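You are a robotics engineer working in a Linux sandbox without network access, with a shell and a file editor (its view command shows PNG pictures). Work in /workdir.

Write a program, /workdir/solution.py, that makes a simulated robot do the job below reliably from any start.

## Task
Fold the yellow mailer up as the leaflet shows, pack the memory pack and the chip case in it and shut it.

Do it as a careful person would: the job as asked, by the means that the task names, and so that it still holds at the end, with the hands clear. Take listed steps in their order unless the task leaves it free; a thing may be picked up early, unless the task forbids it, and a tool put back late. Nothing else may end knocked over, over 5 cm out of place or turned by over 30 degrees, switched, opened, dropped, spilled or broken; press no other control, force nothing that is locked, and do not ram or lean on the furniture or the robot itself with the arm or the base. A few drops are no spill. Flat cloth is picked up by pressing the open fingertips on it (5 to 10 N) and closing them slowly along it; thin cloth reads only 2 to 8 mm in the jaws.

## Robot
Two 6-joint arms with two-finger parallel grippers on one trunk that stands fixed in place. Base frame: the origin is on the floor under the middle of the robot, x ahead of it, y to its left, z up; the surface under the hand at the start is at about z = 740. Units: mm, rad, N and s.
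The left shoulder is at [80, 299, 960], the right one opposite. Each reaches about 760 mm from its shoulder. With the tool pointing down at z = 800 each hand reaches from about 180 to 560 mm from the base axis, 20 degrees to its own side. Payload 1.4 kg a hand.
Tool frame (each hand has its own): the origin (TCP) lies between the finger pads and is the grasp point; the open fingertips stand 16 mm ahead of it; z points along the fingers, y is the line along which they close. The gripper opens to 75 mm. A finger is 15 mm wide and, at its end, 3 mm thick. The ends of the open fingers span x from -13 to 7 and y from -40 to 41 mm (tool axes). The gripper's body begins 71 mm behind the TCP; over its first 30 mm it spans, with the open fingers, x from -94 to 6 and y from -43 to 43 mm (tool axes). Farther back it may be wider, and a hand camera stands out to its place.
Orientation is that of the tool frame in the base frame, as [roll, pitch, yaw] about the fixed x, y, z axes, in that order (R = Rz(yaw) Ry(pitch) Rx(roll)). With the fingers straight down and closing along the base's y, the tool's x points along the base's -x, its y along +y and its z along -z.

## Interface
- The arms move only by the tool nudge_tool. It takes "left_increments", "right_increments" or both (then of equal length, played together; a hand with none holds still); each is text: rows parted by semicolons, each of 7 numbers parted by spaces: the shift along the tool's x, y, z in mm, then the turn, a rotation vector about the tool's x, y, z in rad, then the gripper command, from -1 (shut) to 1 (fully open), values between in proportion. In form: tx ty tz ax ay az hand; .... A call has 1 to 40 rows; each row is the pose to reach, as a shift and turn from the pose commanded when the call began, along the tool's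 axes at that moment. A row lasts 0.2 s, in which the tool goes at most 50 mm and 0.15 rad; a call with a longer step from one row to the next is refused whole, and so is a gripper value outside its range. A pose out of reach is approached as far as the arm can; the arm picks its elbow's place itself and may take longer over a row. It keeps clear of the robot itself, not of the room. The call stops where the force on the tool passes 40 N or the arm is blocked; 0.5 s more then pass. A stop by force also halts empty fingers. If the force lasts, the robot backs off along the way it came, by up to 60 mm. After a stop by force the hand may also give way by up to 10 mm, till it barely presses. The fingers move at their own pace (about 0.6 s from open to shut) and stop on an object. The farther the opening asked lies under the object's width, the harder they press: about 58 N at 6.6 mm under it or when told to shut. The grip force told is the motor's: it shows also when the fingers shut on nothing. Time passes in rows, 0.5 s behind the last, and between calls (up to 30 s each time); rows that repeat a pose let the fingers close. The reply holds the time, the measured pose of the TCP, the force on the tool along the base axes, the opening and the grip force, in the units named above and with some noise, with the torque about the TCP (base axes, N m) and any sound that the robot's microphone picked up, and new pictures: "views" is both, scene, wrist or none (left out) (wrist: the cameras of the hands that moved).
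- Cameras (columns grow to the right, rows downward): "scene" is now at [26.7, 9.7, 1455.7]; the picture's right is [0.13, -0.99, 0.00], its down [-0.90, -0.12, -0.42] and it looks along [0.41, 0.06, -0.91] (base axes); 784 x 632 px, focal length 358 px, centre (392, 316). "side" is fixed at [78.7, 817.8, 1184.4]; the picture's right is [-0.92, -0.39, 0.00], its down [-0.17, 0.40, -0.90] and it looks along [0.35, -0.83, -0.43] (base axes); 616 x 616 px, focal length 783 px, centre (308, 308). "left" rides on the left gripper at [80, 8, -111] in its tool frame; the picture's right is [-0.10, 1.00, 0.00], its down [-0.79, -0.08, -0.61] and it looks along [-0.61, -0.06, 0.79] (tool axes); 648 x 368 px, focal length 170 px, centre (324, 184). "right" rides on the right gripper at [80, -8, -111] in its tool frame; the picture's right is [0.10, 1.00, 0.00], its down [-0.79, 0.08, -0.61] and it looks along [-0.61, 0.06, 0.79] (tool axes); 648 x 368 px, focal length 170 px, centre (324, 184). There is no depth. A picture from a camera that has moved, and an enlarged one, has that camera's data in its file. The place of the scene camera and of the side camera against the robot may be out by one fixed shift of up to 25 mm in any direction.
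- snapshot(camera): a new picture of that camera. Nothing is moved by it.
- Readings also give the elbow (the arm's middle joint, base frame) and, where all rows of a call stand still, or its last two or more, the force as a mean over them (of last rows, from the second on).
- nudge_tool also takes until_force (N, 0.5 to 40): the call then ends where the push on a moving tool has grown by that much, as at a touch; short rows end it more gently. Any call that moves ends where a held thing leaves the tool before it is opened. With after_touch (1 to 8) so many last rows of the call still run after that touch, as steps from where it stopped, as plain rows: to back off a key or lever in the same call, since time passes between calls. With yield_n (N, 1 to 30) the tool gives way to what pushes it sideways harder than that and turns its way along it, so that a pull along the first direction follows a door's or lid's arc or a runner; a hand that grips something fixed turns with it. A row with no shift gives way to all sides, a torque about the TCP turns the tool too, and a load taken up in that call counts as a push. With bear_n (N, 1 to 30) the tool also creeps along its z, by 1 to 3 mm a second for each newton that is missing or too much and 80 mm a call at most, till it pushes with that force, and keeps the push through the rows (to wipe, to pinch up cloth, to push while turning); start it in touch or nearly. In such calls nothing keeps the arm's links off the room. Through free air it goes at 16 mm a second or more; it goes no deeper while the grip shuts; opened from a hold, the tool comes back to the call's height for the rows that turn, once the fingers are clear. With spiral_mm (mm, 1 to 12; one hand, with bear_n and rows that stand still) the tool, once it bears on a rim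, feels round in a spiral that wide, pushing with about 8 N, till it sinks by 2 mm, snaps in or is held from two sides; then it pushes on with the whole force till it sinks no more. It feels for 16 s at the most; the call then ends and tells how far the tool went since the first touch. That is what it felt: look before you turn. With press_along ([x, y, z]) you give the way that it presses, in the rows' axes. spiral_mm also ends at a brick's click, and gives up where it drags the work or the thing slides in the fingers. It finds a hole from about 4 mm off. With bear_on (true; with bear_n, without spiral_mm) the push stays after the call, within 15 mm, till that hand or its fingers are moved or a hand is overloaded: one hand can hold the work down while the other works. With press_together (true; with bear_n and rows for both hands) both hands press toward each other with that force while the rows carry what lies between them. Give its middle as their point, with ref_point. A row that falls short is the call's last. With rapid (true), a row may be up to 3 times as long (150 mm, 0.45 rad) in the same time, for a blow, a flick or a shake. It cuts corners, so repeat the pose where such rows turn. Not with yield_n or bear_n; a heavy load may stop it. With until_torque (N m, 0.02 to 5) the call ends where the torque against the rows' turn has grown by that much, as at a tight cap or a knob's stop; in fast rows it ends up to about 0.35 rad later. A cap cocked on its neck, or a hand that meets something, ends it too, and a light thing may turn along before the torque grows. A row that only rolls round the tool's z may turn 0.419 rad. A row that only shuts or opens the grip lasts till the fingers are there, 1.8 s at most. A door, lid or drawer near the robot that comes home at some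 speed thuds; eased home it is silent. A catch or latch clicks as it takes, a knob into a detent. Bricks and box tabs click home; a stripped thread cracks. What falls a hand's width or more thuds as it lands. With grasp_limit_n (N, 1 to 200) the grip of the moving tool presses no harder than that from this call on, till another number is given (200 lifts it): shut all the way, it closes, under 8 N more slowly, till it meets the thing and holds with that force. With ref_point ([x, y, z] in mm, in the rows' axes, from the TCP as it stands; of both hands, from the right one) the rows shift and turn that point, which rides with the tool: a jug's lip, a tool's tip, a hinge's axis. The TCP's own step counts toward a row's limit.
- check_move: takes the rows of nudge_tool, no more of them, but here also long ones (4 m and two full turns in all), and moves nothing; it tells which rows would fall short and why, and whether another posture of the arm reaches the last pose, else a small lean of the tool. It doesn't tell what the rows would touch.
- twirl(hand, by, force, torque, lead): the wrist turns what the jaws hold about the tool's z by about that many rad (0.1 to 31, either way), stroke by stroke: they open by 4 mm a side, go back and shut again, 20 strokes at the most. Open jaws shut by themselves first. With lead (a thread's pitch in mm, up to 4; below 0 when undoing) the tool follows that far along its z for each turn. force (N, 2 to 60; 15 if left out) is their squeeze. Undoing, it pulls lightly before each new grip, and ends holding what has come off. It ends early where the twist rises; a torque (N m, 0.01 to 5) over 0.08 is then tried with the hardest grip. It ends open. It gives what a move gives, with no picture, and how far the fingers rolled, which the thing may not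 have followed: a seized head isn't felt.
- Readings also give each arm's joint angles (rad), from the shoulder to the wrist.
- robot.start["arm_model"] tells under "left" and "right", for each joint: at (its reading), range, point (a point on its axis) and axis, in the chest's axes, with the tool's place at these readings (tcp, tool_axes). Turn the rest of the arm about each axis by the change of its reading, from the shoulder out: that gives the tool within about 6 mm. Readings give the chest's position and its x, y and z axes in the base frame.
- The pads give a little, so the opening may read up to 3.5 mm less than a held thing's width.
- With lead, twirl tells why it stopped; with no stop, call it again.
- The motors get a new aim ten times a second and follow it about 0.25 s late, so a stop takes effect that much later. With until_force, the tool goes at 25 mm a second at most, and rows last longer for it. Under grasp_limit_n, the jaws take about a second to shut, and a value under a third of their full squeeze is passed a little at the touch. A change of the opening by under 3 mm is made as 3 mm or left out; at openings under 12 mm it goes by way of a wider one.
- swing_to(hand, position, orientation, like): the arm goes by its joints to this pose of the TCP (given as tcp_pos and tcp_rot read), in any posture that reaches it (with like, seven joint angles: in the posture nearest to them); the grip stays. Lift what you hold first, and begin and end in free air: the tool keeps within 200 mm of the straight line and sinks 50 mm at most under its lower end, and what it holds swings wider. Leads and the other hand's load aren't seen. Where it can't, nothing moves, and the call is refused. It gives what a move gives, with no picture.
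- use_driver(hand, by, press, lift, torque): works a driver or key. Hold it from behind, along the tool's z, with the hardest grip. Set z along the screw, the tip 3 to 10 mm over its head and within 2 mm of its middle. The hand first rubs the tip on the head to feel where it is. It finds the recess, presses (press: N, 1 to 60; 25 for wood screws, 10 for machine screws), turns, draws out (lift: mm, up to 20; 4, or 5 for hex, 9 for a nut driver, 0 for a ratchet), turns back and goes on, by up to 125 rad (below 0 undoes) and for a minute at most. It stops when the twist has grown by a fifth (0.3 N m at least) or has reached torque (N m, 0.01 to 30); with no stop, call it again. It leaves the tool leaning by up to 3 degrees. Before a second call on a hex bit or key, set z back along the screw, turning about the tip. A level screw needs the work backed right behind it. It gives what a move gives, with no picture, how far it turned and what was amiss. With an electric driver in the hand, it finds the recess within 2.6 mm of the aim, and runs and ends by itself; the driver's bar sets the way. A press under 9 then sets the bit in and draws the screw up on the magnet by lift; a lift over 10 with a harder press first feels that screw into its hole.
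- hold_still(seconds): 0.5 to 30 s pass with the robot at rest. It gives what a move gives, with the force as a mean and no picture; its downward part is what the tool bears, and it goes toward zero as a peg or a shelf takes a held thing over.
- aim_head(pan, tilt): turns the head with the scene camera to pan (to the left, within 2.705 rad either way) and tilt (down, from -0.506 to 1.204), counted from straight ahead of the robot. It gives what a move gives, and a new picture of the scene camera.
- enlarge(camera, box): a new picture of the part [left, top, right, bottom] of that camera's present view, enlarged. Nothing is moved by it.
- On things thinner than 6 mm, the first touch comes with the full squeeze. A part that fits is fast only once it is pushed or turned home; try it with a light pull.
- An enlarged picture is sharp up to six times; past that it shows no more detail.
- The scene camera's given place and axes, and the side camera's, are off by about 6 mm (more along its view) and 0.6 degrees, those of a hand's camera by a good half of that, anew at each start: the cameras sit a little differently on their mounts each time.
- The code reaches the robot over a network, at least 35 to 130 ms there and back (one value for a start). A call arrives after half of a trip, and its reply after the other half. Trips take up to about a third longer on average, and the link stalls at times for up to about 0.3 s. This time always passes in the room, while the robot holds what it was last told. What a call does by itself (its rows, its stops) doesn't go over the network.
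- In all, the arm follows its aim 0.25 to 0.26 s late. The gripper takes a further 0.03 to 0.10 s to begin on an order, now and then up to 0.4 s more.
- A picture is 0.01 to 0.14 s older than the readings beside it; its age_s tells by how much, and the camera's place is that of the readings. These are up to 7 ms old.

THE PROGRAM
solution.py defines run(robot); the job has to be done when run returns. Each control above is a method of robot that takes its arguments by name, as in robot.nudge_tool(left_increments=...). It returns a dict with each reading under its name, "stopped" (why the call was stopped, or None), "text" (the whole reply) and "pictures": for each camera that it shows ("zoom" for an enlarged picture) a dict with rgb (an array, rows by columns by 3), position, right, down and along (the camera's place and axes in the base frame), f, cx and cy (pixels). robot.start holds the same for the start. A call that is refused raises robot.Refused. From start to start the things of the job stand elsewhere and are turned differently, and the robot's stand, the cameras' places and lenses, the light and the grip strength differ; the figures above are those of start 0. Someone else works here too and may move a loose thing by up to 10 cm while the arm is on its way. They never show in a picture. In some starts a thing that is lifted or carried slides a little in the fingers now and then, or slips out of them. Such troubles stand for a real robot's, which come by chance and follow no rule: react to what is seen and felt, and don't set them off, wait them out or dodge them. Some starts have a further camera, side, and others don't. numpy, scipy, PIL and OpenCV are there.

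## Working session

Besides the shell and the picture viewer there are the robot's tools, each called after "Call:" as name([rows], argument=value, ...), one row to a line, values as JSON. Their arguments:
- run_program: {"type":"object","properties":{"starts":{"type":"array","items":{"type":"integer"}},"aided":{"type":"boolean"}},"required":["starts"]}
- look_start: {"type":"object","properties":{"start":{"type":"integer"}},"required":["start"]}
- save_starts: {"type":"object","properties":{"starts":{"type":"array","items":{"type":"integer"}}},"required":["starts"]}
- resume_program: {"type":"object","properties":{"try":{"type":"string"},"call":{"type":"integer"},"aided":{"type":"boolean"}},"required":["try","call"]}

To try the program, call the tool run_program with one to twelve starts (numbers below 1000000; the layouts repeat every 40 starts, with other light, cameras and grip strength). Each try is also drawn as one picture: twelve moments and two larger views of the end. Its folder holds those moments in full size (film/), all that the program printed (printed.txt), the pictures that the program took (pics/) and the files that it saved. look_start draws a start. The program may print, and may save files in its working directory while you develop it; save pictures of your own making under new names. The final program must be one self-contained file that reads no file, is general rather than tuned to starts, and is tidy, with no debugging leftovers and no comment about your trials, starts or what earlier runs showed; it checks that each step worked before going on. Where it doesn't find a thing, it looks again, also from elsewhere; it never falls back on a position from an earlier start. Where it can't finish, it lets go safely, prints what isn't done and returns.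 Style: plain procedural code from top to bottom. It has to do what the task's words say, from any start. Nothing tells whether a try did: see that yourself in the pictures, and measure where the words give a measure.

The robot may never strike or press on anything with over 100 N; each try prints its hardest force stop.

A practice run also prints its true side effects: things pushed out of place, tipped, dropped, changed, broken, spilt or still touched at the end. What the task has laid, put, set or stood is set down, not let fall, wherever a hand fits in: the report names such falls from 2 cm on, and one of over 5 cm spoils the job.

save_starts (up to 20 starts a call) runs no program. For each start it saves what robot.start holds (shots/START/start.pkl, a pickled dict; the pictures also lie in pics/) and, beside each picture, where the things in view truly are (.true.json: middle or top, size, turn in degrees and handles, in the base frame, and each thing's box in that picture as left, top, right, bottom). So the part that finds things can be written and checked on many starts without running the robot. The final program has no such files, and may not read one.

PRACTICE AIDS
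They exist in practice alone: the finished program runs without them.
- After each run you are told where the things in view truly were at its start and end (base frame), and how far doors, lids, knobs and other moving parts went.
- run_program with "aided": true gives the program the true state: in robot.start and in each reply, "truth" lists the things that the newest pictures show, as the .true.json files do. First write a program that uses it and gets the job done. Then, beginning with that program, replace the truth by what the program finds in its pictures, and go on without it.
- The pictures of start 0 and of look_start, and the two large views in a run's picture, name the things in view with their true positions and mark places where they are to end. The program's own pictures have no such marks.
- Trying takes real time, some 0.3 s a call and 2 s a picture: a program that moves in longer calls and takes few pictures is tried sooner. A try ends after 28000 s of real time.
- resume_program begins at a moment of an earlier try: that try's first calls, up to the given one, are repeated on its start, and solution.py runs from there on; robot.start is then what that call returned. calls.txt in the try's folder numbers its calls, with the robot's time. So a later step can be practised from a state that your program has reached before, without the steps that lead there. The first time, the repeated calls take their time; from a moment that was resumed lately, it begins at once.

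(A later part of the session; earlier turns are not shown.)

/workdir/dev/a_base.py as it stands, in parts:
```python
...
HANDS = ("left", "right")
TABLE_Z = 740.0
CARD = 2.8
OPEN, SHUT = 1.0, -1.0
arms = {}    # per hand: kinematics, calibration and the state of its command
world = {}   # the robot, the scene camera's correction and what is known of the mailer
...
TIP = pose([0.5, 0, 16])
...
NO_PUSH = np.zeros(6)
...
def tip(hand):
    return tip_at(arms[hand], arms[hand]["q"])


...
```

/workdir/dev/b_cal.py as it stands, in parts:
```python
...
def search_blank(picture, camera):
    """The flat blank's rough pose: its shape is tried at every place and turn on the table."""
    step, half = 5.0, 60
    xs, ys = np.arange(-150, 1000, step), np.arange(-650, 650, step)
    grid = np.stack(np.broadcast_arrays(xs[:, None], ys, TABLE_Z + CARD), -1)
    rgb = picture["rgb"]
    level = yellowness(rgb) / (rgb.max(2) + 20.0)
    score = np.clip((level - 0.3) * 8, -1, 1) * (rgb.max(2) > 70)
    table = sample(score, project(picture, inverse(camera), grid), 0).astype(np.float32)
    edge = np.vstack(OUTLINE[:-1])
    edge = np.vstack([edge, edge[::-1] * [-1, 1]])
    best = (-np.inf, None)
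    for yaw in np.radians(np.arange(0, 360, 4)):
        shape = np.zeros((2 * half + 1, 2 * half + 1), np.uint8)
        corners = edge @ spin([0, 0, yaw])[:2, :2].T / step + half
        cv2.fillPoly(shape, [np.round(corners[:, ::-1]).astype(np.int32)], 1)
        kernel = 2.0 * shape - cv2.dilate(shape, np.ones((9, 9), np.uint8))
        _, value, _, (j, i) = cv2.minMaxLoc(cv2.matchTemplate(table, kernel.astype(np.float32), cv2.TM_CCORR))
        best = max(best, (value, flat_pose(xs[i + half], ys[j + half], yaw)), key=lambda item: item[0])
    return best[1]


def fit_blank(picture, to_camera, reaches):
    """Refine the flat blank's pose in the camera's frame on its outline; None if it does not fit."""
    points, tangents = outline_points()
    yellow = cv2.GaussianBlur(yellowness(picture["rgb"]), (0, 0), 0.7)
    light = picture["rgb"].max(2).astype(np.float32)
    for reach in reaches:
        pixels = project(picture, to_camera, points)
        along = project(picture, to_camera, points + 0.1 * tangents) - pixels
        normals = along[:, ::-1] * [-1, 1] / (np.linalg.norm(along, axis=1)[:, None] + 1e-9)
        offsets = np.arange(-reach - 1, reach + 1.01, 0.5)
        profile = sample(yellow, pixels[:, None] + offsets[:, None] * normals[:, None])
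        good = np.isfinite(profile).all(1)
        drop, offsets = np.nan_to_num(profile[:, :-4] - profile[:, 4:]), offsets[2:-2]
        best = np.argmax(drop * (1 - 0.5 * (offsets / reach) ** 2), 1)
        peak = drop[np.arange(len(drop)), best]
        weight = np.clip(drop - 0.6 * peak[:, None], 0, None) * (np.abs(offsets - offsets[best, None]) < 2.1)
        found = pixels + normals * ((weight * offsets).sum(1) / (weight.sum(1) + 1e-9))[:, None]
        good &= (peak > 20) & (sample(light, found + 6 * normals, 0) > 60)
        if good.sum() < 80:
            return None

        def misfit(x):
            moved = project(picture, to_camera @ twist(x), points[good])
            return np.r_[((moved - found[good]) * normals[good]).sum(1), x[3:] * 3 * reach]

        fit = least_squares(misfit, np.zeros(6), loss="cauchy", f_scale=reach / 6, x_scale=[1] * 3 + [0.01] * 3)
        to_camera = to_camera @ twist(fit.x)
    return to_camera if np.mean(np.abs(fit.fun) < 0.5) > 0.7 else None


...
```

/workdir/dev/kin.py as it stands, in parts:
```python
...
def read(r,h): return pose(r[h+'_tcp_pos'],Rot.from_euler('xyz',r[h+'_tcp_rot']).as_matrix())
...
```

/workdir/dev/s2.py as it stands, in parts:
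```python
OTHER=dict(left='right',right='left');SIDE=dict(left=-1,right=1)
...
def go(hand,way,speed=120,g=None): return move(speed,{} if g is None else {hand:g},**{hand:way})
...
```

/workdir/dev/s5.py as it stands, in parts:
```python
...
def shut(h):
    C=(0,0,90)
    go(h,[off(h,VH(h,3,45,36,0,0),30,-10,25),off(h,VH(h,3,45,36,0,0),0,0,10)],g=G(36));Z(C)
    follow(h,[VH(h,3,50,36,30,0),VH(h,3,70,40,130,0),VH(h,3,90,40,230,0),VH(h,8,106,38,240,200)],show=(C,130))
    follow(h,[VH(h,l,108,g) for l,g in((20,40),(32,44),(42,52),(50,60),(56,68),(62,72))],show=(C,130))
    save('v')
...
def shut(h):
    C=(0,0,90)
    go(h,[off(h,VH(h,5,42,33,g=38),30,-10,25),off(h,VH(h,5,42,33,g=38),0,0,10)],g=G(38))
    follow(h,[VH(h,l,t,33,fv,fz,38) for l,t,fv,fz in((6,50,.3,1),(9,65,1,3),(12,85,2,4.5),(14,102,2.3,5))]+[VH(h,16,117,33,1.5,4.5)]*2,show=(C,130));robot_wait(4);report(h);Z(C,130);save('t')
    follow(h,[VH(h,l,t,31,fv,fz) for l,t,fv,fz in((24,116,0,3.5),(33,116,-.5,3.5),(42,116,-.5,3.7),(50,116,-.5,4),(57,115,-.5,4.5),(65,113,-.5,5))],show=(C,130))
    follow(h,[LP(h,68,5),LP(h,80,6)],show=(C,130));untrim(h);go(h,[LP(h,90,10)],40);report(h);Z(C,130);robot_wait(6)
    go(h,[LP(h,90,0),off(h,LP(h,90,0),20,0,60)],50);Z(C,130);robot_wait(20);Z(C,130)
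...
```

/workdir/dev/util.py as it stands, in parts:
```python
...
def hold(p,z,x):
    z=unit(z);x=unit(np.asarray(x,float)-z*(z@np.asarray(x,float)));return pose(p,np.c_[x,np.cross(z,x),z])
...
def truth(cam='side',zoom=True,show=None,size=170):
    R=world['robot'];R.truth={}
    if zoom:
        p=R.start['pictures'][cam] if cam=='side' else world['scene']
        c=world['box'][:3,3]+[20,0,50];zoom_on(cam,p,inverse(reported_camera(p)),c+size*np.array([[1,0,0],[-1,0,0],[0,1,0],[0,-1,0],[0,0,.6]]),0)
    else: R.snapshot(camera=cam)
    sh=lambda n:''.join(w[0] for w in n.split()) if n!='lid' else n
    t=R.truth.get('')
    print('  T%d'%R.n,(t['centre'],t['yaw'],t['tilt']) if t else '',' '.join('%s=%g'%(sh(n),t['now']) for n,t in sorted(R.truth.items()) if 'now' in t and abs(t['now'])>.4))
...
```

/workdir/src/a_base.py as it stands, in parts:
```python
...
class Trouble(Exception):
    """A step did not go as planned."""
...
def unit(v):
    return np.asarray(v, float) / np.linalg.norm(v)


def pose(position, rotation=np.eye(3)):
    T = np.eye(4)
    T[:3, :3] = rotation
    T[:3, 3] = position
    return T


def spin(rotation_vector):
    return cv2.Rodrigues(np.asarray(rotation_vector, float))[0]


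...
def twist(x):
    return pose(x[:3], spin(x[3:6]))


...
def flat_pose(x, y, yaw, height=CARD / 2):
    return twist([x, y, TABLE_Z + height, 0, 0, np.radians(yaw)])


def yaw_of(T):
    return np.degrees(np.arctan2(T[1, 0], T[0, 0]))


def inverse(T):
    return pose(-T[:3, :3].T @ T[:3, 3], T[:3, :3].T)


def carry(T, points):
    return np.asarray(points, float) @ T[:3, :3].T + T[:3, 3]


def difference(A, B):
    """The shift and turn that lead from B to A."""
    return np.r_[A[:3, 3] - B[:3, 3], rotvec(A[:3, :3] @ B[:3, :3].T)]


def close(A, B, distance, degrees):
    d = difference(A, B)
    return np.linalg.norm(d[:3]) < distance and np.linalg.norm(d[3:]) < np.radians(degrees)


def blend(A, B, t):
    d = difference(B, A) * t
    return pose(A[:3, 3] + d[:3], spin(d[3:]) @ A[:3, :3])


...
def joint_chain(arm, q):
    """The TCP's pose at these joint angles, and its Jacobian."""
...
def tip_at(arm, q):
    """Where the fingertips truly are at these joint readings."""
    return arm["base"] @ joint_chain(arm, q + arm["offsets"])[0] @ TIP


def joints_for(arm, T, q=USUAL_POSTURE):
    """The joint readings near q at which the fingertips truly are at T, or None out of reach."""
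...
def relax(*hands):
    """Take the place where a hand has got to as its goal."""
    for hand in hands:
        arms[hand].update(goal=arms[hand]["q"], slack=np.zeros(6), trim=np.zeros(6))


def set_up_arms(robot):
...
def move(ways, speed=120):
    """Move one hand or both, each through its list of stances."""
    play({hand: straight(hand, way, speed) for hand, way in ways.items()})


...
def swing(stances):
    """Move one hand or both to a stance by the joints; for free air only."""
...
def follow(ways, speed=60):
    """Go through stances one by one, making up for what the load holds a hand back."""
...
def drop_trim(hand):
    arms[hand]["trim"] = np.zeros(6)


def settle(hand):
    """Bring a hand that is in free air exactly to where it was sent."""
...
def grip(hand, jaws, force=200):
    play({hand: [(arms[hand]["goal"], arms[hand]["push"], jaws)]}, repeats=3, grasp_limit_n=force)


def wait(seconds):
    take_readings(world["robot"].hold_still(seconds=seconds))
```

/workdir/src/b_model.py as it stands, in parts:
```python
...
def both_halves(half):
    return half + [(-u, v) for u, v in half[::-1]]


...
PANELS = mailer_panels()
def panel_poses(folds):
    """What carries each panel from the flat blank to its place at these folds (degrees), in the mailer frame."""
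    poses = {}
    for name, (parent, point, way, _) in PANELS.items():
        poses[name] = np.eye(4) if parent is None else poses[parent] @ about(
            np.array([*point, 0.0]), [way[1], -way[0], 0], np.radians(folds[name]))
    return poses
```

```bash
cd /workdir; for r in 066 067 068 069 070 071; do echo "== $r"; awk '/^def run\(robot\)/{f=1} f' runs/${r}_start3/solution.py | cut -c1-330; grep -v "^   \(left\|right\) goal" runs/${r}_start3/printed.txt | cut -c1-170 | tail -9; done
```

```text
== 066
def run(robot):
    robot=load(robot,'064_start3/ck_k.pkl');h='left';o='right';C=[-80,0,40]
    S=lambda f,z=16:at(h,[87.4,-6,z],22,-90,-90,(0,0,-f))
    r=grip(30,**{h:SHUT});print(r['left_finger_force']);report(h);Z(C,60)
    r=grip(6,**{h:SHUT});print(r['left_finger_force']);report(h);Z(C,60)
    go(h,[S(3,8)],30);print(robot.move['left_finger_force']);report(h);Z(C,60)
    go(h,[S(-2,22)],30);report(h);Z(C,60)
    r=grip(12,**{h:G(7.5)});print(r['left_finger_force']);report(h);Z(C,60)
    go(h,[S(6,10)],30);print(robot.move['left_finger_force']);report(h);Z(C,60)
    relax(h);go(h,[tip(h)])
    grip(**{h:G(35)});Z(C,60);up(70,h);Z()
  Z237 bw=83.2 fw=82.4 lbe=89.5 lfe=89.5 liw=111.2 llw=-1.1 low=90 lwt=68.9 rbe=90.3 rfe=88.9 row=5.8 rwt=8.9
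38.1
    left goal [-87.4  -6.   22. ] is [-88.5  -4.2  17.5] F [ 2.7  3.1 -9.9] f [-0.6 -1.8  7.5] gap 8.6 clr 45
  Z239 bw=83.2 fw=82.4 lbe=89.5 lfe=89.5 liw=111.2 llw=-1.1 low=90 lwt=68.8 rbe=90.3 rfe=88.9 row=5.8 rwt=8.9
37.8
    left goal [-87.4  -6.   10. ] is [-90.1  -4.7  16. ] F [ 0.8  0.5 16.6] f [  1.2   1.7 -11.9] gap 8.6 clr 45
  Z241 bw=83.2 fw=82.4 lbe=89.5 lfe=89.5 liw=111.2 llw=-1.1 low=90 lwt=68.8 rbe=90.3 rfe=88.9 row=5.8 rwt=8.9
  Z244 bw=83.2 fw=82.4 lbe=89.2 lfe=89.2 liw=96.7 llw=-1.1 low=88.8 lwt=67.8 rbe=90.3 rfe=88.9 row=5.8 rwt=8.9
  Z246 bw=83.2 fw=81.9 lbe=88.8 lfe=87.7 liw=65.6 llw=-1.1 low=51.4 lwt=48.6 lid=2.8 rbe=90.3 rfe=88.9 row=5.8
== 067
def run(robot):
    robot=load(robot,'064_start3/ck_k.pkl');h='left';o='right';C=[-80,0,40]
    S=lambda f,z=16:at(h,[87.4,-6,z],22,-90,-90,(0,0,-f))
    def show():
        robot.truth={};robot.snapshot(camera='side');print('  F',robot.move['left_finger_force'],'gap',arms[h]['gap'],'z %.1f'%carry(inverse(world['box']),tip(h)[:3,3])[2],[ang('left '+n) for n in('outer wall','wall top','inner wall')])
    for g in(10,8.5,7):
        print(g);r=grip(**{h:G(g)});show()
        go(h,[S(-4,20)],30);show()
        go(h,[S(5,10)],30);show()
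        go(h,[S(0,14)],30)
    relax(h);go(h,[tip(h)])
    grip(**{h:G(35)});Z(C,60);up(70,h);Z()
  F 58.7 gap 8.6 z 9.7 [89.7, 80.1, 100.3]
  F 58.9 gap 8.6 z 15.9 [89.7, 79.5, 100.9]
  F 58.8 gap 8.4 z 5.5 [90.2, 80.7, 99.8]
7
  F 21.1 gap 8.9 z 10.7 [89.7, 80.4, 100.0]
  F 21.4 gap 9.1 z 17.2 [89.6, 79.8, 100.6]
  F 21.0 gap 8.9 z 5.5 [90.2, 80.1, 100.3]
  Z257 bw=87.7 fw=88.2 lfe=89.4 liw=99.7 llw=-1.1 low=89.6 lwt=79.5 lid=0.8 rbe=90.2 rfe=88.8 row=5.5 rwt=8.9
  Z259 bw=87.8 fw=88.2 lfe=89.4 liw=99.7 llw=-1.1 low=89.6 lwt=79.5 lid=0.9 rbe=90.2 rfe=88.8 row=5.5 rwt=8.9
== 068
def run(robot):
    robot=load(robot,'064_start3/ck_k.pkl')
    seat('left');leave_pin('right');world['box']=truebox();save('l')
    pin_floor('left',12);roll('right');save('m');seat('right');leave_pin('left');world['box']=truebox();save('n');Z()
  Z278 bw=81.5 fw=82.1 lbe=89.6 lfe=89.4 liw=102.3 low=89.6 lwt=76.8 lid=-1.6 rbe=90.3 rfe=88.8 rlw=1 row=5.5
    right goal [87.4 -6.  18. ] is [59.1 30.8 69.7] F [-0.4 -2.  -4.1] f [ -0.7   4.4 -17.3] gap 9.7 clr 48
  Z281 bw=81.5 fw=82.1 lbe=89.6 lfe=89.4 liw=102.3 low=89.6 lwt=76.8 lid=-0.4 rbe=90.2 rfe=88.8 rlw=1 row=5.5
    right goal [87.4 -6.   6. ] is [60.  26.7 50.9] F [ 0.5 -0.5  3.8] f [ -1.5   5.9 -21.8] gap 9.7 clr 39
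  Z283 bw=81.5 fw=82.1 lbe=89.6 lfe=89.4 liw=102.3 low=89.6 lwt=76.8 lid=-1.7 rbe=90.2 rfe=88.8 rlw=1 row=5.5
  Z288 bw=81.6 fw=82.1 lbe=89.6 lfe=89.4 liw=102.3 low=89.6 lwt=76.8 lid=1.1 rbe=90.2 rfe=88.8 rlw=1
  box [383.6   1.2 741.4] -86.5 tilt 0 moved [0.9 0.3] 0.3 res 0.5
checkpoint n call 291
  Z292 bw=81.7 fw=82.1 llw=-1.1 low=89.6 lwt=76.8 lid=1.1 rbe=90.2 rfe=88.8 rlw=1 row=5.5 rwt=8.8
== 069
def run(robot):
    robot=load(robot,'064_start3/ck_k.pkl')
    seat('left');leave_pin('right');world['box']=truebox();save('l')
    pin_floor('left',12);roll('right');save('m');seat('right');leave_pin('left');world['box']=truebox();save('n');Z()
  Z278 bw=83 fw=83 lfe=89.4 liw=103.3 low=89.6 lwt=75.8 rbe=89.4 rfe=89.4 riw=101 rlw=1 row=89.6 rwt=79.4
    right goal [87.4 -6.  18. ] is [87.4 -9.2 14.2] F [ 1.  -0.8 -6.7] f [ 0.7 -0.5  4.1] gap 9.5 clr 45
  Z281 bw=83 fw=83 lfe=89.4 liw=103.3 low=89.6 lwt=75.8 rbe=89.4 rfe=89.4 riw=103.2 rlw=1 row=89.7 rwt=77
    right goal [87.4 -6.   6. ] is [88.7 -8.4  4.3] F [-1.2  0.1  5.6] f [ 0.   0.5 -3.1] gap 9.7 clr 46
  Z283 bw=83 fw=83 lfe=89.4 liw=103.3 low=89.6 lwt=75.8 rbe=89.4 rfe=89.4 riw=100.4 rlw=1 row=89.6 rwt=80
  Z288 bw=83 fw=83 lbe=89.4 lfe=89.4 liw=103.3 low=89.6 lwt=75.8 rfe=89.4 riw=101.6 rlw=1 row=89.6 rwt=77.5
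  box [383.7  -0.1 741.4] -87.9 tilt 0 moved [0.4 0.4] 0.2 res 0.3
checkpoint n call 291
  Z292 bw=83 fw=83 llw=-1.1 lwt=75.8 lid=2.8 rbe=89.4 rfe=89.4 riw=101.6 rlw=1 row=89.6 rwt=77.5
== 070
def run(robot):
    robot=load(robot,'069_start3/ck_n.pkl');C=[-80,0,40]
    P=lambda h,f=0:at(h,[86,0,61],8,0,-8,(0,0,-f))
    both(lambda h:[off(h,P(h),60,0,50),off(h,P(h),0,0,25),off(h,P(h),0,0,8)],g=SHUT);settle(*HANDS);report(*HANDS)
    for f in(3,8,15,22):
        both(lambda h:[P(h,f)],30);report(*HANDS);Z(C,60)
    both(lambda h:[P(h),off(h,P(h),0,0,20),off(h,P(h),150,0,80)],60);Z(C,60);save('o')
    def both(way,speed=120,g=None): return move(speed,{} if g is None else dict(left=g,right=g),**{h:way(h) for h in HANDS})
                                           ~~~~^^^^^^^^^^^^^^^^^^^^^^^^^^^^^^^^^^^^^^^^^^^^^^^^^^^^^^^^^^^^^^^^^^^^^^^^^^^^^
  File "solution.py", line 256, in move
    return play({hand: straight(hand, way, speed) for hand, way in poses.items()}, grips)
  File "solution.py", line 230, in play
    return send(rows, carrying, options)
  File "solution.py", line 208, in send
    raise Trouble("the arms were stopped: %s" % reply["stopped"])
<run_path>.Trouble: the arms were stopped: None
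== 071
def run(robot):
    robot=load(robot,'069_start3/ck_n.pkl');C=[-80,0,40]
    P=lambda h,f=0:at(h,[85,-5,61],0,0,-8,(0,0,-f))
    for h in HANDS:
        go(h,[off(h,P(h),60,0,50),off(h,P(h),0,0,25),off(h,P(h),0,0,8)],g=SHUT);settle(h);report(h)
        for f in(3,8,15,22):
            go(h,[P(h,f)],30);report(h);Z(C,60)
        go(h,[P(h),off(h,P(h),0,0,20),off(h,P(h),150,0,80)],60);Z(C,60)
    save('o')
  Z313 bw=89 fw=89.1 llw=-1.1 lwt=93.1 lid=2 rbe=89.4 rfe=89.4 riw=97.7 rlw=0.9 row=89.6 rwt=81.5
    right goal [85. -5. 61.] is [85.1 -7.8 60.4] F [-0.5 -1.2 12.3] f [ 0.2  0.2 -9.7] gap 0.0 clr 128
  Z315 bw=89.2 fw=89.2 llw=-1.1 lwt=93.1 lid=2 rbe=89.4 rfe=89.4 riw=95.1 rlw=0.9 row=89.5 rwt=84.2
    right goal [85. -5. 61.] is [85.2 -8.  59.4] F [-0.3 -1.3 19.6] f [  0.1   0.1 -16.4] gap 0.0 clr 128
  Z317 bw=89.2 fw=89.3 llw=-1.1 lwt=93.1 lid=2 rbe=89.4 rfe=89.4 riw=89.4 rlw=0.9 row=89.5 rwt=89.9
    right goal [85. -5. 61.] is [85.2 -8.4 58.6] F [ 0.5 -2.  27. ] f [  0.2  -0.  -23.1] gap 0.0 clr 128
  Z319 bw=89.3 fw=89.3 llw=-1.1 lwt=93.1 lid=2 rbe=89.5 rfe=89.5 riw=88.1 rlw=0.9 row=89.7 rwt=91.2
  Z321 lbe=89.4 lfe=89.4 liw=86.2 llw=-1.1 low=89.5 lwt=93.1 rbe=89.4 rfe=89.4 riw=88 rlw=0.9 row=89.5 rwt=91.3
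checkpoint o call 321
```

```bash
cd /workdir/src
cat >> b_model.py <<'E'


def free_edges():
    """Points along the free edges of the flat blank, and the way that each edge runs with the card on its left."""
    runs = [
        [(10, -110.3), (87.5, -110.3)],
        [(87.5, -108.3), (109.5, -106.6), (134.4, -92.3), (134.4, -58.6), (130.3, -54.5)],
        [(134, -52.9), (149.8, -52.9)], [(149.8, -49), (212.9, -45.8), (212.9, -10.5)],
        [(212.9, 10.5), (212.9, 45.8), (149.8, 49)], [(149.8, 52.9), (134, 52.9)],
        [(130.3, 54.5), (134.4, 58.6), (134.4, 92.3), (109.5, 106.6), (87.5, 108.3)],
        [(80, 112.8), (87.9, 114.1), (97.1, 118.1), (107.5, 126.2), (118, 138), (129, 154.5), (129, 185.4), (80, 202.9)],
        [(74.7, 210.4), (74.7, 240.6), (72.6, 250.2), (63.9, 259.3), (53.7, 262.2), (0, 262.2)],
        [(81.6, -10.8), (81.6, 10.8), (86.2, 10.8), (86.2, -10.8), (81.6, -10.8)]]
    points, tangents = [], []
    for corners in runs:
        for a, b in zip(np.array(corners), np.array(corners[1:])):
            count = max(1, int(np.linalg.norm(b - a) / 4))
            for side in (1, -1):
                for t in (np.arange(count) + 0.5) / count:
                    points.append([*((a + t * (b - a)) * [side, 1]), CARD / 2])
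                    tangents.append([*(unit(b - a) * [1, side]), 0])
    return np.array(points), np.array(tangents)


BLANK_POINTS, BLANK_TANGENTS = free_edges()


# ---------------------------------------------------------------- stances
# Stances are written in the mailer frame as for the right hand, and mirrored for the left.

U, V, UP = np.eye(3)
FRONT_CREASE, BACK_CREASE, SIDE_CREASE = -51.5 * V, 51.5 * V, 90.8 * U
WORK = flat_pose(380, 0, -90)       # where the mailer is folded
ASKEW = flat_pose(386, 0, -47.5)    # where both hands have room for the first fold


def ray(way, angle):
    """The level direction way, raised by this angle (degrees)."""
    return way * np.cos(np.radians(angle)) + UP * np.sin(np.radians(angle))


def bearing(angle):
    return U * np.cos(np.radians(angle)) + V * np.sin(np.radians(angle))


def leaning(lean, toward, camera):
    """The axes of a hand that leans from upright toward one bearing, with its camera toward another."""
    z = -ray(bearing(toward), 90 - lean)
    y = unit(np.cross(z, bearing(camera)))
    return np.c_[np.cross(y, z), y, z]


def stance(hand, point, axes, push=(0, 0, 0), jaws=0, finger=0, lever=(0, 0, 0), frame=None):
    """With finger 1 or -1 that finger is on the point, not the middle; the push acts lever away from there."""
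    frame = world["box"] if frame is None else frame
    pad = finger * jaws / 2 * axes[:, 1]
    T, force, moment = pose(point - pad, axes), np.array(push, float), np.cross(pad + lever, push)
    if hand == "left":
        T = np.diag([-1, 1, 1, 1]) @ T @ np.diag([1, -1, 1, 1])
        force, moment = force * [-1, 1, 1], moment * [1, -1, -1]
    return Stance(frame @ T, np.r_[frame[:3, :3] @ force, frame[:3, :3] @ moment], jaws)


def moved(hand, start, *shifts):
    """Stances without push that lie by these shifts off another."""
    shifts = [world["box"][:3, :3] @ (np.array(shift, float) * [SIDE[hand], 1, 1]) for shift in shifts]
    return [Stance(pose(shift) @ start.pose, NO_PUSH, start.jaws) for shift in shifts]


def rest(*hands):
    """Swing hands out to the sides, clear of the scene camera's view."""
    swing({hand: stance(hand, [480, -150, 190], leaning(0, 0, -90), frame=WORK) for hand in hands})


def approach(hand, target, *shifts):
    """Come from rest toward a stance, by way of places that lie by these shifts off it."""
    first, *others = moved(hand, target, *shifts)
    swing({hand: first})
    if others:
        go(hand, others)


def leave(hand, *shifts):
    """Stop pushing and go back to rest, by way of places that lie by these shifts off the present one."""
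    drop_trim(hand)
    go(hand, moved(hand, aim(hand), (0, 0, 0), *shifts))
    rest(hand)
E
cat > c_vision.py <<'E'


# ---------------------------------------------------------------- pictures

def reported_camera(picture):
    axes = np.c_[picture["right"], picture["down"], picture["along"]]
    return pose(picture["position"], Rotation.from_matrix(axes).as_matrix())


def project(picture, to_camera, points):
    p = carry(to_camera, points)
    return p[..., :2] / np.maximum(p[..., 2:], 1) * picture["f"] + [picture["cx"] - 0.5, picture["cy"] - 0.5]


def sample(image, pixels, outside=np.nan):
    return map_coordinates(image, [pixels[..., 1], pixels[..., 0]], order=1, cval=outside)


def snapshot(camera_name):
    return world["robot"].snapshot(camera=camera_name)["pictures"][camera_name]


def zoom_on(to_camera, points, margin):
    """An enlarged picture of these points from the scene camera."""
    pixels = project(world["scene"], to_camera, points)
    size = np.array(world["scene"]["rgb"].shape[1::-1])
    low, high = pixels.min(0) - margin, pixels.max(0) + margin
    half = size / 2 * np.clip(np.max((high - low) / size), 1 / 6, 1)
    middle = np.clip((low + high) / 2, half, size - half)
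    box = [int(x) for x in np.r_[middle - half, middle + half]]
    return world["robot"].enlarge(camera="scene", box=box)["pictures"]["zoom"]


def yellowness(rgb):
    rgb = rgb.astype(np.float32)
    return np.minimum(rgb[..., 0], 1.2 * rgb[..., 1]) - rgb[..., 2]


# ---------------------------------------------------------------- seeing the flat blank

def search_blank(picture, camera):
    """The flat blank's rough pose: its shape is tried at every place and turn on the table."""
    step, half = 5.0, 60
    xs, ys = np.arange(-150, 1000, step), np.arange(-650, 650, step)
    grid = np.stack(np.broadcast_arrays(xs[:, None], ys, TABLE_Z + CARD), -1)
    rgb = picture["rgb"]
    level = yellowness(rgb) / (rgb.max(2) + 20.0)
    score = np.clip((level - 0.3) * 8, -1, 1) * (rgb.max(2) > 70)
    table = sample(score, project(picture, inverse(camera), grid), 0).astype(np.float32)
    best = (-np.inf, None)
    for yaw in range(0, 360, 4):
        shape = np.zeros((2 * half + 1, 2 * half + 1), np.uint8)
        for *_, outline in PANELS.values():
            corners = np.array(outline) @ flat_pose(0, 0, yaw)[:2, :2].T / step + half
            cv2.fillPoly(shape, [np.round(corners[:, ::-1]).astype(np.int32)], 1)
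        kernel = 2.0 * shape - cv2.dilate(shape, np.ones((9, 9), np.uint8))
        _, value, _, (j, i) = cv2.minMaxLoc(cv2.matchTemplate(table, kernel.astype(np.float32), cv2.TM_CCORR))
        best = max(best, (value, flat_pose(xs[i + half], ys[j + half], yaw)), key=lambda item: item[0])
    return best[1]


def fit_blank(picture, to_camera, reaches=(25, 18, 12, 8, 4, 3, 2)):
    """Refine the flat blank's pose in the camera's frame on its outline; None if it does not fit."""
    yellow = cv2.GaussianBlur(yellowness(picture["rgb"]), (0, 0), 0.7)
    light = picture["rgb"].max(2).astype(np.float32)
    for reach in reaches:
        pixels = project(picture, to_camera, BLANK_POINTS)
        along = project(picture, to_camera, BLANK_POINTS + 0.1 * BLANK_TANGENTS) - pixels
        normals = along[:, ::-1] * [-1, 1] / (np.linalg.norm(along, axis=1)[:, None] + 1e-9)
        offsets = np.arange(-reach - 1, reach + 1.01, 0.5)
        profile = sample(yellow, pixels[:, None] + offsets[:, None] * normals[:, None])
        good = np.isfinite(profile).all(1)
        drop, offsets = np.nan_to_num(profile[:, :-4] - profile[:, 4:]), offsets[2:-2]
        best = np.argmax(drop * (1 - 0.5 * (offsets / reach) ** 2), 1)
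        peak = drop[np.arange(len(drop)), best]
        weight = np.clip(drop - 0.6 * peak[:, None], 0, None) * (np.abs(offsets - offsets[best, None]) < 2.1)
        found = pixels + normals * ((weight * offsets).sum(1) / (weight.sum(1) + 1e-9))[:, None]
        good &= (peak > 20) & (sample(light, found + 6 * normals, 0) > 60)
        if good.sum() < 80:
            return None

        def misfit(x):
            shifted = project(picture, to_camera @ twist(x), BLANK_POINTS[good])
            return np.r_[((shifted - found[good]) * normals[good]).sum(1), x[3:] * 3 * reach]

        fit = least_squares(misfit, np.zeros(6), loss="cauchy", f_scale=reach / 6, x_scale=[1] * 3 + [0.01] * 3)
        to_camera = to_camera @ twist(fit.x)
    return to_camera if np.mean(np.abs(fit.fun) < 0.5) > 0.7 else None


def find_blank():
    """Find the flat blank with the scene camera, and take that camera's true pose from it."""
    for pan, tilt in ((0, 1.1), (0.15, 1.0), (-0.15, 1.0), (0, 0.85)):
        world["scene"] = world["robot"].aim_head(pan=pan, tilt=tilt)["pictures"]["scene"]
        camera = reported_camera(world["scene"])
        to_camera = inverse(camera) @ search_blank(world["scene"], camera)
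        to_camera = fit_blank(zoom_on(to_camera, BLANK_POINTS, 15), to_camera)
        if to_camera is not None:
            seen = camera @ to_camera
            box = flat_pose(*seen[:2, 3], yaw_of(seen))
            world.update(box=box, camera=box @ inverse(to_camera), folds=dict.fromkeys(PANELS, 0))
            return
    raise Trouble("the flat mailer is not to be seen")
E
cat > e_cal.py <<'E'


# ---------------------------------------------------------------- calibration

VIEWS = [([120, -20, 130], 0, 0, -90), ([130, 20, 90], 25, 0, -30), ([120, -40, 80], 35, -70, -90),
         ([100, 60, 110], 20, -45, 0), ([150, -60, 70], 40, 0, -90), ([110, 110, 100], 30, -60, -120),
         ([150, 0, 60], 40, -70, 0), ([100, 0, 120], 15, 0, -140), ([100, 0, 70], 45, -30, -30)]
TOUCHES = [([120, 0, 1.4], 0, 0, -90), ([100, -20, 1.4], 30, -70, -90), ([110, 20, 1.4], 30, 0, -30)]


def fit_arm(arm):
    """Fit the arm's joint offsets, its base and its camera's mount to what it has seen and touched."""
    spread = np.r_[[0.06] * 6, [20] * 3, [0.01] * 3, [4] * 3, [0.007] * 3]

    def model(y):
        x = y * spread
        return dict(offsets=x[:6], base=twist(x[6:12]), mount=arm["bracket"] @ twist(x[12:]))

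    def misfit(y):
        trial = {**arm, **model(y)}
        seen = [difference(T, tip_at(trial, q) @ trial["mount"]) * [1, 1, 1, 200, 200, 200]
                for q, T in arm["sightings"]]
        felt = [2 * (tip_at(trial, q)[2, 3] - height) for q, height in arm["touches"]]
        return np.concatenate(seen + [felt, 0.6 * y])

    arm.update(model(least_squares(misfit, np.zeros(18), loss="soft_l1", f_scale=1.5).x))


def sight_blank(hand):
    """Measure the true pose of the hand's camera against the flat blank, and add it to the arm's calibration."""
    arm = arms[hand]
    picture = snapshot(hand)
    camera = tip(hand) @ arm["mount"]
    to_camera = None
    if arm["sightings"]:
        to_camera = fit_blank(picture, inverse(camera) @ world["box"], (14, 10, 6, 4, 3, 2))
    if to_camera is None:
        to_camera = fit_blank(picture, inverse(camera) @ search_blank(picture, camera))
    if to_camera is not None:
        arm["sightings"].append((arm["q"], world["box"] @ inverse(to_camera)))
        fit_arm(arm)


def sight_from(views):
    """Calibrate both arms from these views of the blank, which has to lie still meanwhile."""
    for _ in range(3):
        box, counts = world["box"], {hand: len(arms[hand]["sightings"]) for hand in HANDS}
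        frame = flat_pose(np.clip(box[0, 3], 370, 400), 0.5 * box[1, 3], -90)
        for point, *lean in views:
            swing({hand: stance(hand, point, leaning(*lean), frame=frame) for hand in HANDS})
            wait(0.5)
            for hand in HANDS:
                sight_blank(hand)
        rest(*HANDS)
        look()
        if not close(box, world["box"], 2.5, 1):
            for hand, arm in arms.items():
                del arm["sightings"][counts[hand]:]
                fit_arm(arm)
        elif all(len(arms[hand]["sightings"]) > counts[hand] + len(views) / 2 for hand in HANDS):
            return
    raise Trouble("the hand cameras do not make out the mailer")


def centre_world():
    """Shift all that is known so that it agrees with the arms' readings, which tell where the robot stands."""
    errors = [(joint_chain(arm, q)[0] @ TIP - tip_at(arm, q))[:2, 3]
              for arm in arms.values() for q, _ in arm["sightings"]]
    shift = pose([*np.mean(errors, 0), 0])
    world.update(box=shift @ world["box"], camera=shift @ world["camera"])
    for arm in arms.values():
        arm["sightings"] = [(q, shift @ T) for q, T in arm["sightings"]]
        fit_arm(arm)


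def touch_blank():
    """Calibrate the height of the fingertips by touching the blank."""
    for point, *lean in TOUCHES:
        down = {hand: stance(hand, point, leaning(*lean), -4 * UP, frame=WORK) for hand in HANDS}
        swing({hand: moved(hand, down[hand], (0, 0, 50))[0] for hand in HANDS})
        move({hand: moved(hand, down[hand], (0, 0, 12)) for hand in HANDS})
        move({hand: moved(hand, down[hand], (0, 0, 0)) + [down[hand]] for hand in HANDS}, 30)
        for hand, arm in arms.items():
            lowest_corner = np.abs(tip(hand)[2, :2]) @ [4, 2.5]
            arm["touches"].append((arm["q"], TABLE_Z + CARD + lowest_corner - 0.2))
        move({hand: moved(hand, down[hand], (0, 0, 0), (0, 0, 50)) for hand in HANDS})
    rest(*HANDS)
    for arm in arms.values():
        fit_arm(arm)
E
cat > f_steps.py <<'E'


# ---------------------------------------------------------------- moving the blank

FAR_LIMIT = 625    # the leaflet stands behind this
NEAR_LIMIT = 325   # the table reaches at least this far toward the robot
FLAP_SPOTS = [(u, 0, 1.4) for u in (-185, -150, 150, 185)]
BLANK_SPOTS = FLAP_SPOTS + [(u, v, 1.4) for u, v in both_halves(
    [(55, -80), (120, 0), (50, 0), (55, 81), (50, 135), (50, 185), (35, 235)])]


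def ease(hand, T):
    """How far (rad) the arm stays from its limits at this pose; below zero where it cannot get there."""
    arm = arms[hand]
    q = joints_for(arm, T)
    if q is None or (T @ arm["mount"])[0, 3] < 195:
        return -1
    return min(*(q - arm["range"][:, 0]), *(arm["range"][:, 1] - q), q[2] - 0.3)


def drag_pose(hand, point):
    """A hand with shut fingers on this point, leaning the more toward its shoulder the farther out that is."""
    way = np.array([80, -300 * SIDE[hand], point[2]]) - point
    lean = np.interp(np.linalg.norm(way), [400, 520], [10, 28])
    return pose(point, leaning(lean, np.degrees(np.arctan2(way[1], way[0])) - 25 * SIDE[hand] * -1, 180))


def drag_spots(goal, spots):
    """The spots for the left and the right hand from which the blank is best dragged to this goal, or None."""
    tracks = np.array([carry(blend(world["box"], goal, t), spots) for t in (0, 0.5, 1)])
    usable = {hand: [i for i in range(len(spots)) if tracks[:, i, 0].min() > NEAR_LIMIT
                     and all(ease(hand, drag_pose(hand, point)) > 0.25 for point in tracks[::2, i])] for hand in HANDS}
    pairs = [(min((tracks[:, i, 1] - tracks[:, j, 1]).min(), 260) - 0.3 * tracks[:, [i, j], 0].max(), i, j)
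             for i in usable["left"] for j in usable["right"] if (tracks[:, i, 1] - tracks[:, j, 1]).min() > 175]
    return dict(zip(HANDS, (spots[i] for i in max(pairs)[1:]))) if pairs else None


def drag(target, spots):
    """Press the blank with a finger of each hand and slide it toward a pose, as far as one stroke goes."""
    start = world["box"]
    for share in (1, 0.7, 0.5, 0.35, 0.2):
        goal = blend(start, target, share)
        if share < 1:
            goal[0, 3] -= max(0, carry(goal, BLANK_POINTS)[:, 0].max() - FAR_LIMIT)
        chosen = drag_spots(goal, spots) if close(start, goal, 170, 46) else None
        if chosen:
            break
    else:
        raise Trouble("the mailer lies out of reach")
    ways, press = {}, np.r_[-12 * UP, 0, 0, 0]
    for hand, spot in chosen.items():
        track = [carry(blend(start, goal, t), spot) for t in (0, 0.1, 0.55, 1)]
        ways[hand] = [Stance(drag_pose(hand, track[0]), press, 0)]
        for a, b in zip(track, track[1:]):
            ways[hand].append(Stance(drag_pose(hand, b), press + np.r_[7 * (b - a) / (np.linalg.norm(b - a) + 0.1), 0, 0, 0], 0))
    swing({hand: moved(hand, ways[hand][0], (0, 0, 70))[0] for hand in HANDS})
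    move({hand: moved(hand, ways[hand][0], (0, 0, 14)) for hand in HANDS})
    move({hand: moved(hand, ways[hand][0], (0, 0, 0)) + ways[hand][:1] for hand in HANDS}, 30)
    move({hand: ways[hand][1:] for hand in HANDS}, 50)
    follow({hand: ways[hand][-1:] * 2 for hand in HANDS})
    relax(*HANDS)
    move({hand: moved(hand, aim(hand), (0, 0, 0), (0, 0, 70)) for hand in HANDS})
    rest(*HANDS)


# ---------------------------------------------------------------- front and back wall

def pin(hand, point, axes, force, *shifts):
    """Hold the card down on the table with shut fingers."""
    down = stance(hand, point, axes, -force * UP)
    approach(hand, down, *shifts, (0, 0, 9))
    go(hand, moved(hand, down, (0, 0, 0)) + [down], 30)


def pin_flap(hand):
    pin(hand, [140, -12, 1.4], leaning(28, 0, -90), 18, (20, 0, 70))


def lift_floor():
    """With the back wall pinned, tip the floor up by a finger pad pressed against the front edge."""
    def pinning(*push):
        return stance("left", [-6, 94, 1.4], leaning(28, 45, -30), push)

    def pad(point, push):
        return stance("right", point + 24 * U - 1.4 * UP, leaning(5, -90, 0), push, jaws=60, finger=1)

    def edge(angle, inward, upward):
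        push = -inward * (ray(-V, angle + min(4, angle / 3.75)) + 0.04 * U) + upward * ray(-V, angle + 90)
        return pad(BACK_CREASE + 161.8 * ray(-V, angle), push)

    down = dict(left=pinning(0, 0, -16), right=pad(-117 * V, -3 * UP))
    swing({hand: moved(hand, down[hand], (0, 0, 60))[0] for hand in HANDS})
    move({hand: moved(hand, down[hand], (0, 0, 9)) for hand in HANDS})
    move({hand: moved(hand, down[hand], (0, 0, 0)) + [down[hand]] for hand in HANDS}, 30)
    move(dict(left=[pinning(0, -4, -16)], right=[edge(0, 10, -3)]), 30)
    go("right", [edge(0, 10, 0), edge(5, 10, 0.8), edge(10, 10, 1.6), edge(15, 10, 2.2), edge(25, 10, 2.2),
                 edge(35, 9, 2), edge(45, 8, 1.8)], 70)
    back = [edge(35, 5, 1), edge(25, 2, 0), edge(22, 0, 0)]
    move(dict(left=[down["left"]], right=back + moved("right", back[-1], (0, -15, 0))), 70)


def start_walls():
    """Break the creases of the front and the back wall, and set the mailer down square to the robot."""
    def pinch(floor, wall, along=38, push=(0, 0, 0), lever=(0, 0, 0), jaws=0):
        point = 45 * U + BACK_CREASE + 103 * ray(-V, floor) + along * ray(-V, wall)
        return stance("right", point, leaning(90 - wall, -90, 0), push, jaws, lever=lever)

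    lift_floor()
    go("right", moved("right", pinch(16, 38, jaws=OPEN), (0, -25, 35), (0, -25, -5), (0, 0, 0)))
    grip("right", 0)
    if arms["right"]["gap"] < 0.5:
        raise Trouble("the front wall was missed")
    go("right", [pinch(floor, wall, push=2.1 * ray(-V, floor + 90))
                 for floor, wall in ((30, 40), (45, 46), (60, 54), (76, 68), (92, 84))], 60)
    wait(2)
    go("right", [pinch(76, 72, push=2.1 * ray(-V, 166)), pinch(62, 64, push=2.1 * ray(-V, 152)), pinch(52, 60)], 60)
    go("left", moved("left", aim("left"), (0, 0, 0), (15, 0, 25), (110, 10, 110)))
    go("right", [pinch(floor, wall, push=-2.9 * UP, lever=-103 * ray(-V, floor) - 38 * ray(-V, wall))
                 for floor, wall in ((40, 62), (28, 66), (16, 74), (8, 80), (1, 90))], 60)
    rest("left")
    start, way = world["box"], []
    for share in (0.25, 0.5, 0.75, 1):
        world["box"] = blend(start, WORK, share)
        way.append(pinch(1, 90))
    go("right", way + [pinch(0, 90, push=-UP), pinch(0, 75), pinch(0, 58, push=-UP)], 80)
    grip("right", 40)
    go("right", [pinch(0, 58, along=80, jaws=40)])
    leave("right", (120, 0, 30))


def overfold_back(hand):
    """Push the back wall far past upright from behind, so that it springs back to upright."""
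    def behind(angle, u, along, off, lean=45, toward=12, force=0):
        point = u * U + BACK_CREASE + along * ray(V, angle) + off * ray(V, angle - 90)
        return stance(hand, point, leaning(lean, toward, -90), force * ray(V, angle + 90))

    now = max(42, world["folds"]["back"] + 2)
    approach(hand, behind(now, 165, 108, 26, 58, -10), (20, -70, 50), (0, 0, 0))
    go(hand, [behind(now, 58, 108, 22, 58, -10)], 80)
    push = [(58, 56, 108, 14, 56, -5, 0.7), (70, 54, 108, 10, 52, 0, 1), (85, 50, 110, 7, 48, 10, 1.3),
            (100, 40, 110, 7, 45, 12, 1.5), (115, 40, 105, 7, 45, 12, 1.7), (130, 40, 100, 6, 45, 12, 2)]
    go(hand, [behind(*step) for step in push if step[0] > now], 60)
    go(hand, [behind(148, 40, 100, 4, force=6)], 40)
    wait(5)
    go(hand, [behind(angle, 40, 105, 7) for angle in (130, 115, 100)]
       + [behind(84, 50, 112, 10, toward=0), behind(84, 160, 112, 10, toward=-5)], 60)
    leave(hand, (50, -100, 20))


def front_wall_stance(hand, angle, u, force=0):
    point = u * U + FRONT_CREASE + 48 * ray(-V, angle) + 4.5 * ray(-V, angle - 90)
    return stance(hand, point, leaning(20, -10, 0), force * ray(-V, angle + 90))


def overfold_front(hand):
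    """Push the front wall far past upright, so that it springs back to upright."""
    now = world["folds"]["front"]
    approach(hand, front_wall_stance(hand, now - 16, 22), (130, 0, 90), (0, 0, 60), (0, 0, 0))
    push = [(55, 0), (75, 1), (90, 2), (105, 3), (120, 3.5), (135, 4), (146, 12.5)]
    go(hand, [front_wall_stance(hand, angle, 22, force) for angle, force in push if angle > now], 60)
    wait(4)
    go(hand, [front_wall_stance(hand, angle, 22, force) for angle, force in ((135, 2), (120, 0), (100, 0), (80, 0), (68, 0))], 60)
    leave(hand, (0, 0, 50), (150, 0, 70))


def raise_walls():
    pin_flap("left")
    if world["folds"]["back"] < 74:
        overfold_back("right")
    if world["folds"]["front"] < 74:
        overfold_front("right")
    leave("left", (20, 0, 70))


def square_walls(hand):
    """Push the front and the back wall fully upright, where the friction of their creases keeps them."""
    def behind(angle, force=0):
        point = 76 * U + BACK_CREASE + 32 * ray(V, angle) + 6 * ray(V, angle - 90)
        return stance(hand, point, leaning(58, 8, -90), force * ray(V, angle + 90))

    pin_flap(OTHER[hand])
    approach(hand, behind(48), (100, -50, 60), (55, 0, 10), (0, 0, 0))
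    go(hand, [behind(60), behind(75, 0.7), behind(90, 1.2), behind(95, 1.5), behind(95, 1.5)], 60)
    go(hand, [behind(75)] + moved(hand, behind(70), (60, 0, 10), (70, -90, 70)))
    go(hand, moved(hand, front_wall_stance(hand, 48, 55), (0, 0, 45), (0, 0, 0)))
    go(hand, [front_wall_stance(hand, angle, 55, force)
              for angle, force in ((60, 0), (75, 0.4), (90, 0.9), (95, 1.2), (95, 1.2), (70, 0))], 60)
    leave(hand, (0, 0, 45), (130, 20, 60))
    leave(OTHER[hand], (20, 0, 70))


# ---------------------------------------------------------------- ears

def ear_stance(hand, wall_way, angle, height, axes, force, off):
    """A finger behind an ear that is folded by this angle, on the wall that lay toward wall_way."""
    outward, inward = U, ray(wall_way, 170)
    c, s = np.cos(np.radians(angle)), np.sin(np.radians(angle))
    along, normal = c * outward + s * inward, c * inward - s * outward
    point = 87.5 * U + 51.5 * wall_way + height * ray(wall_way, 80) + 34 * along - off * normal
    return stance(hand, point, axes, force * normal)


def fold_front_ear(hand):
    def ear(angle, force=0, off=6):
        toward = np.interp(angle, [0, 60, 120], [-28, -12, 0])
        return ear_stance(hand, -V, angle, 18, leaning(46, toward, toward / 2), force, off)

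    approach(hand, ear(0, off=16), (30, 0, 70), (0, 0, 15))
    go(hand, moved(hand, ear(0, off=16), (0, 0, 5)) + [ear(angle, 1.1) for angle in (*range(0, 151, 15), 160)], 60)
    wait(3)
    go(hand, [ear(angle) for angle in (140, 120, 100, 82)], 80)
    leave(hand, (50, 0, 20), (90, 0, 70))


def fold_back_ear(hand):
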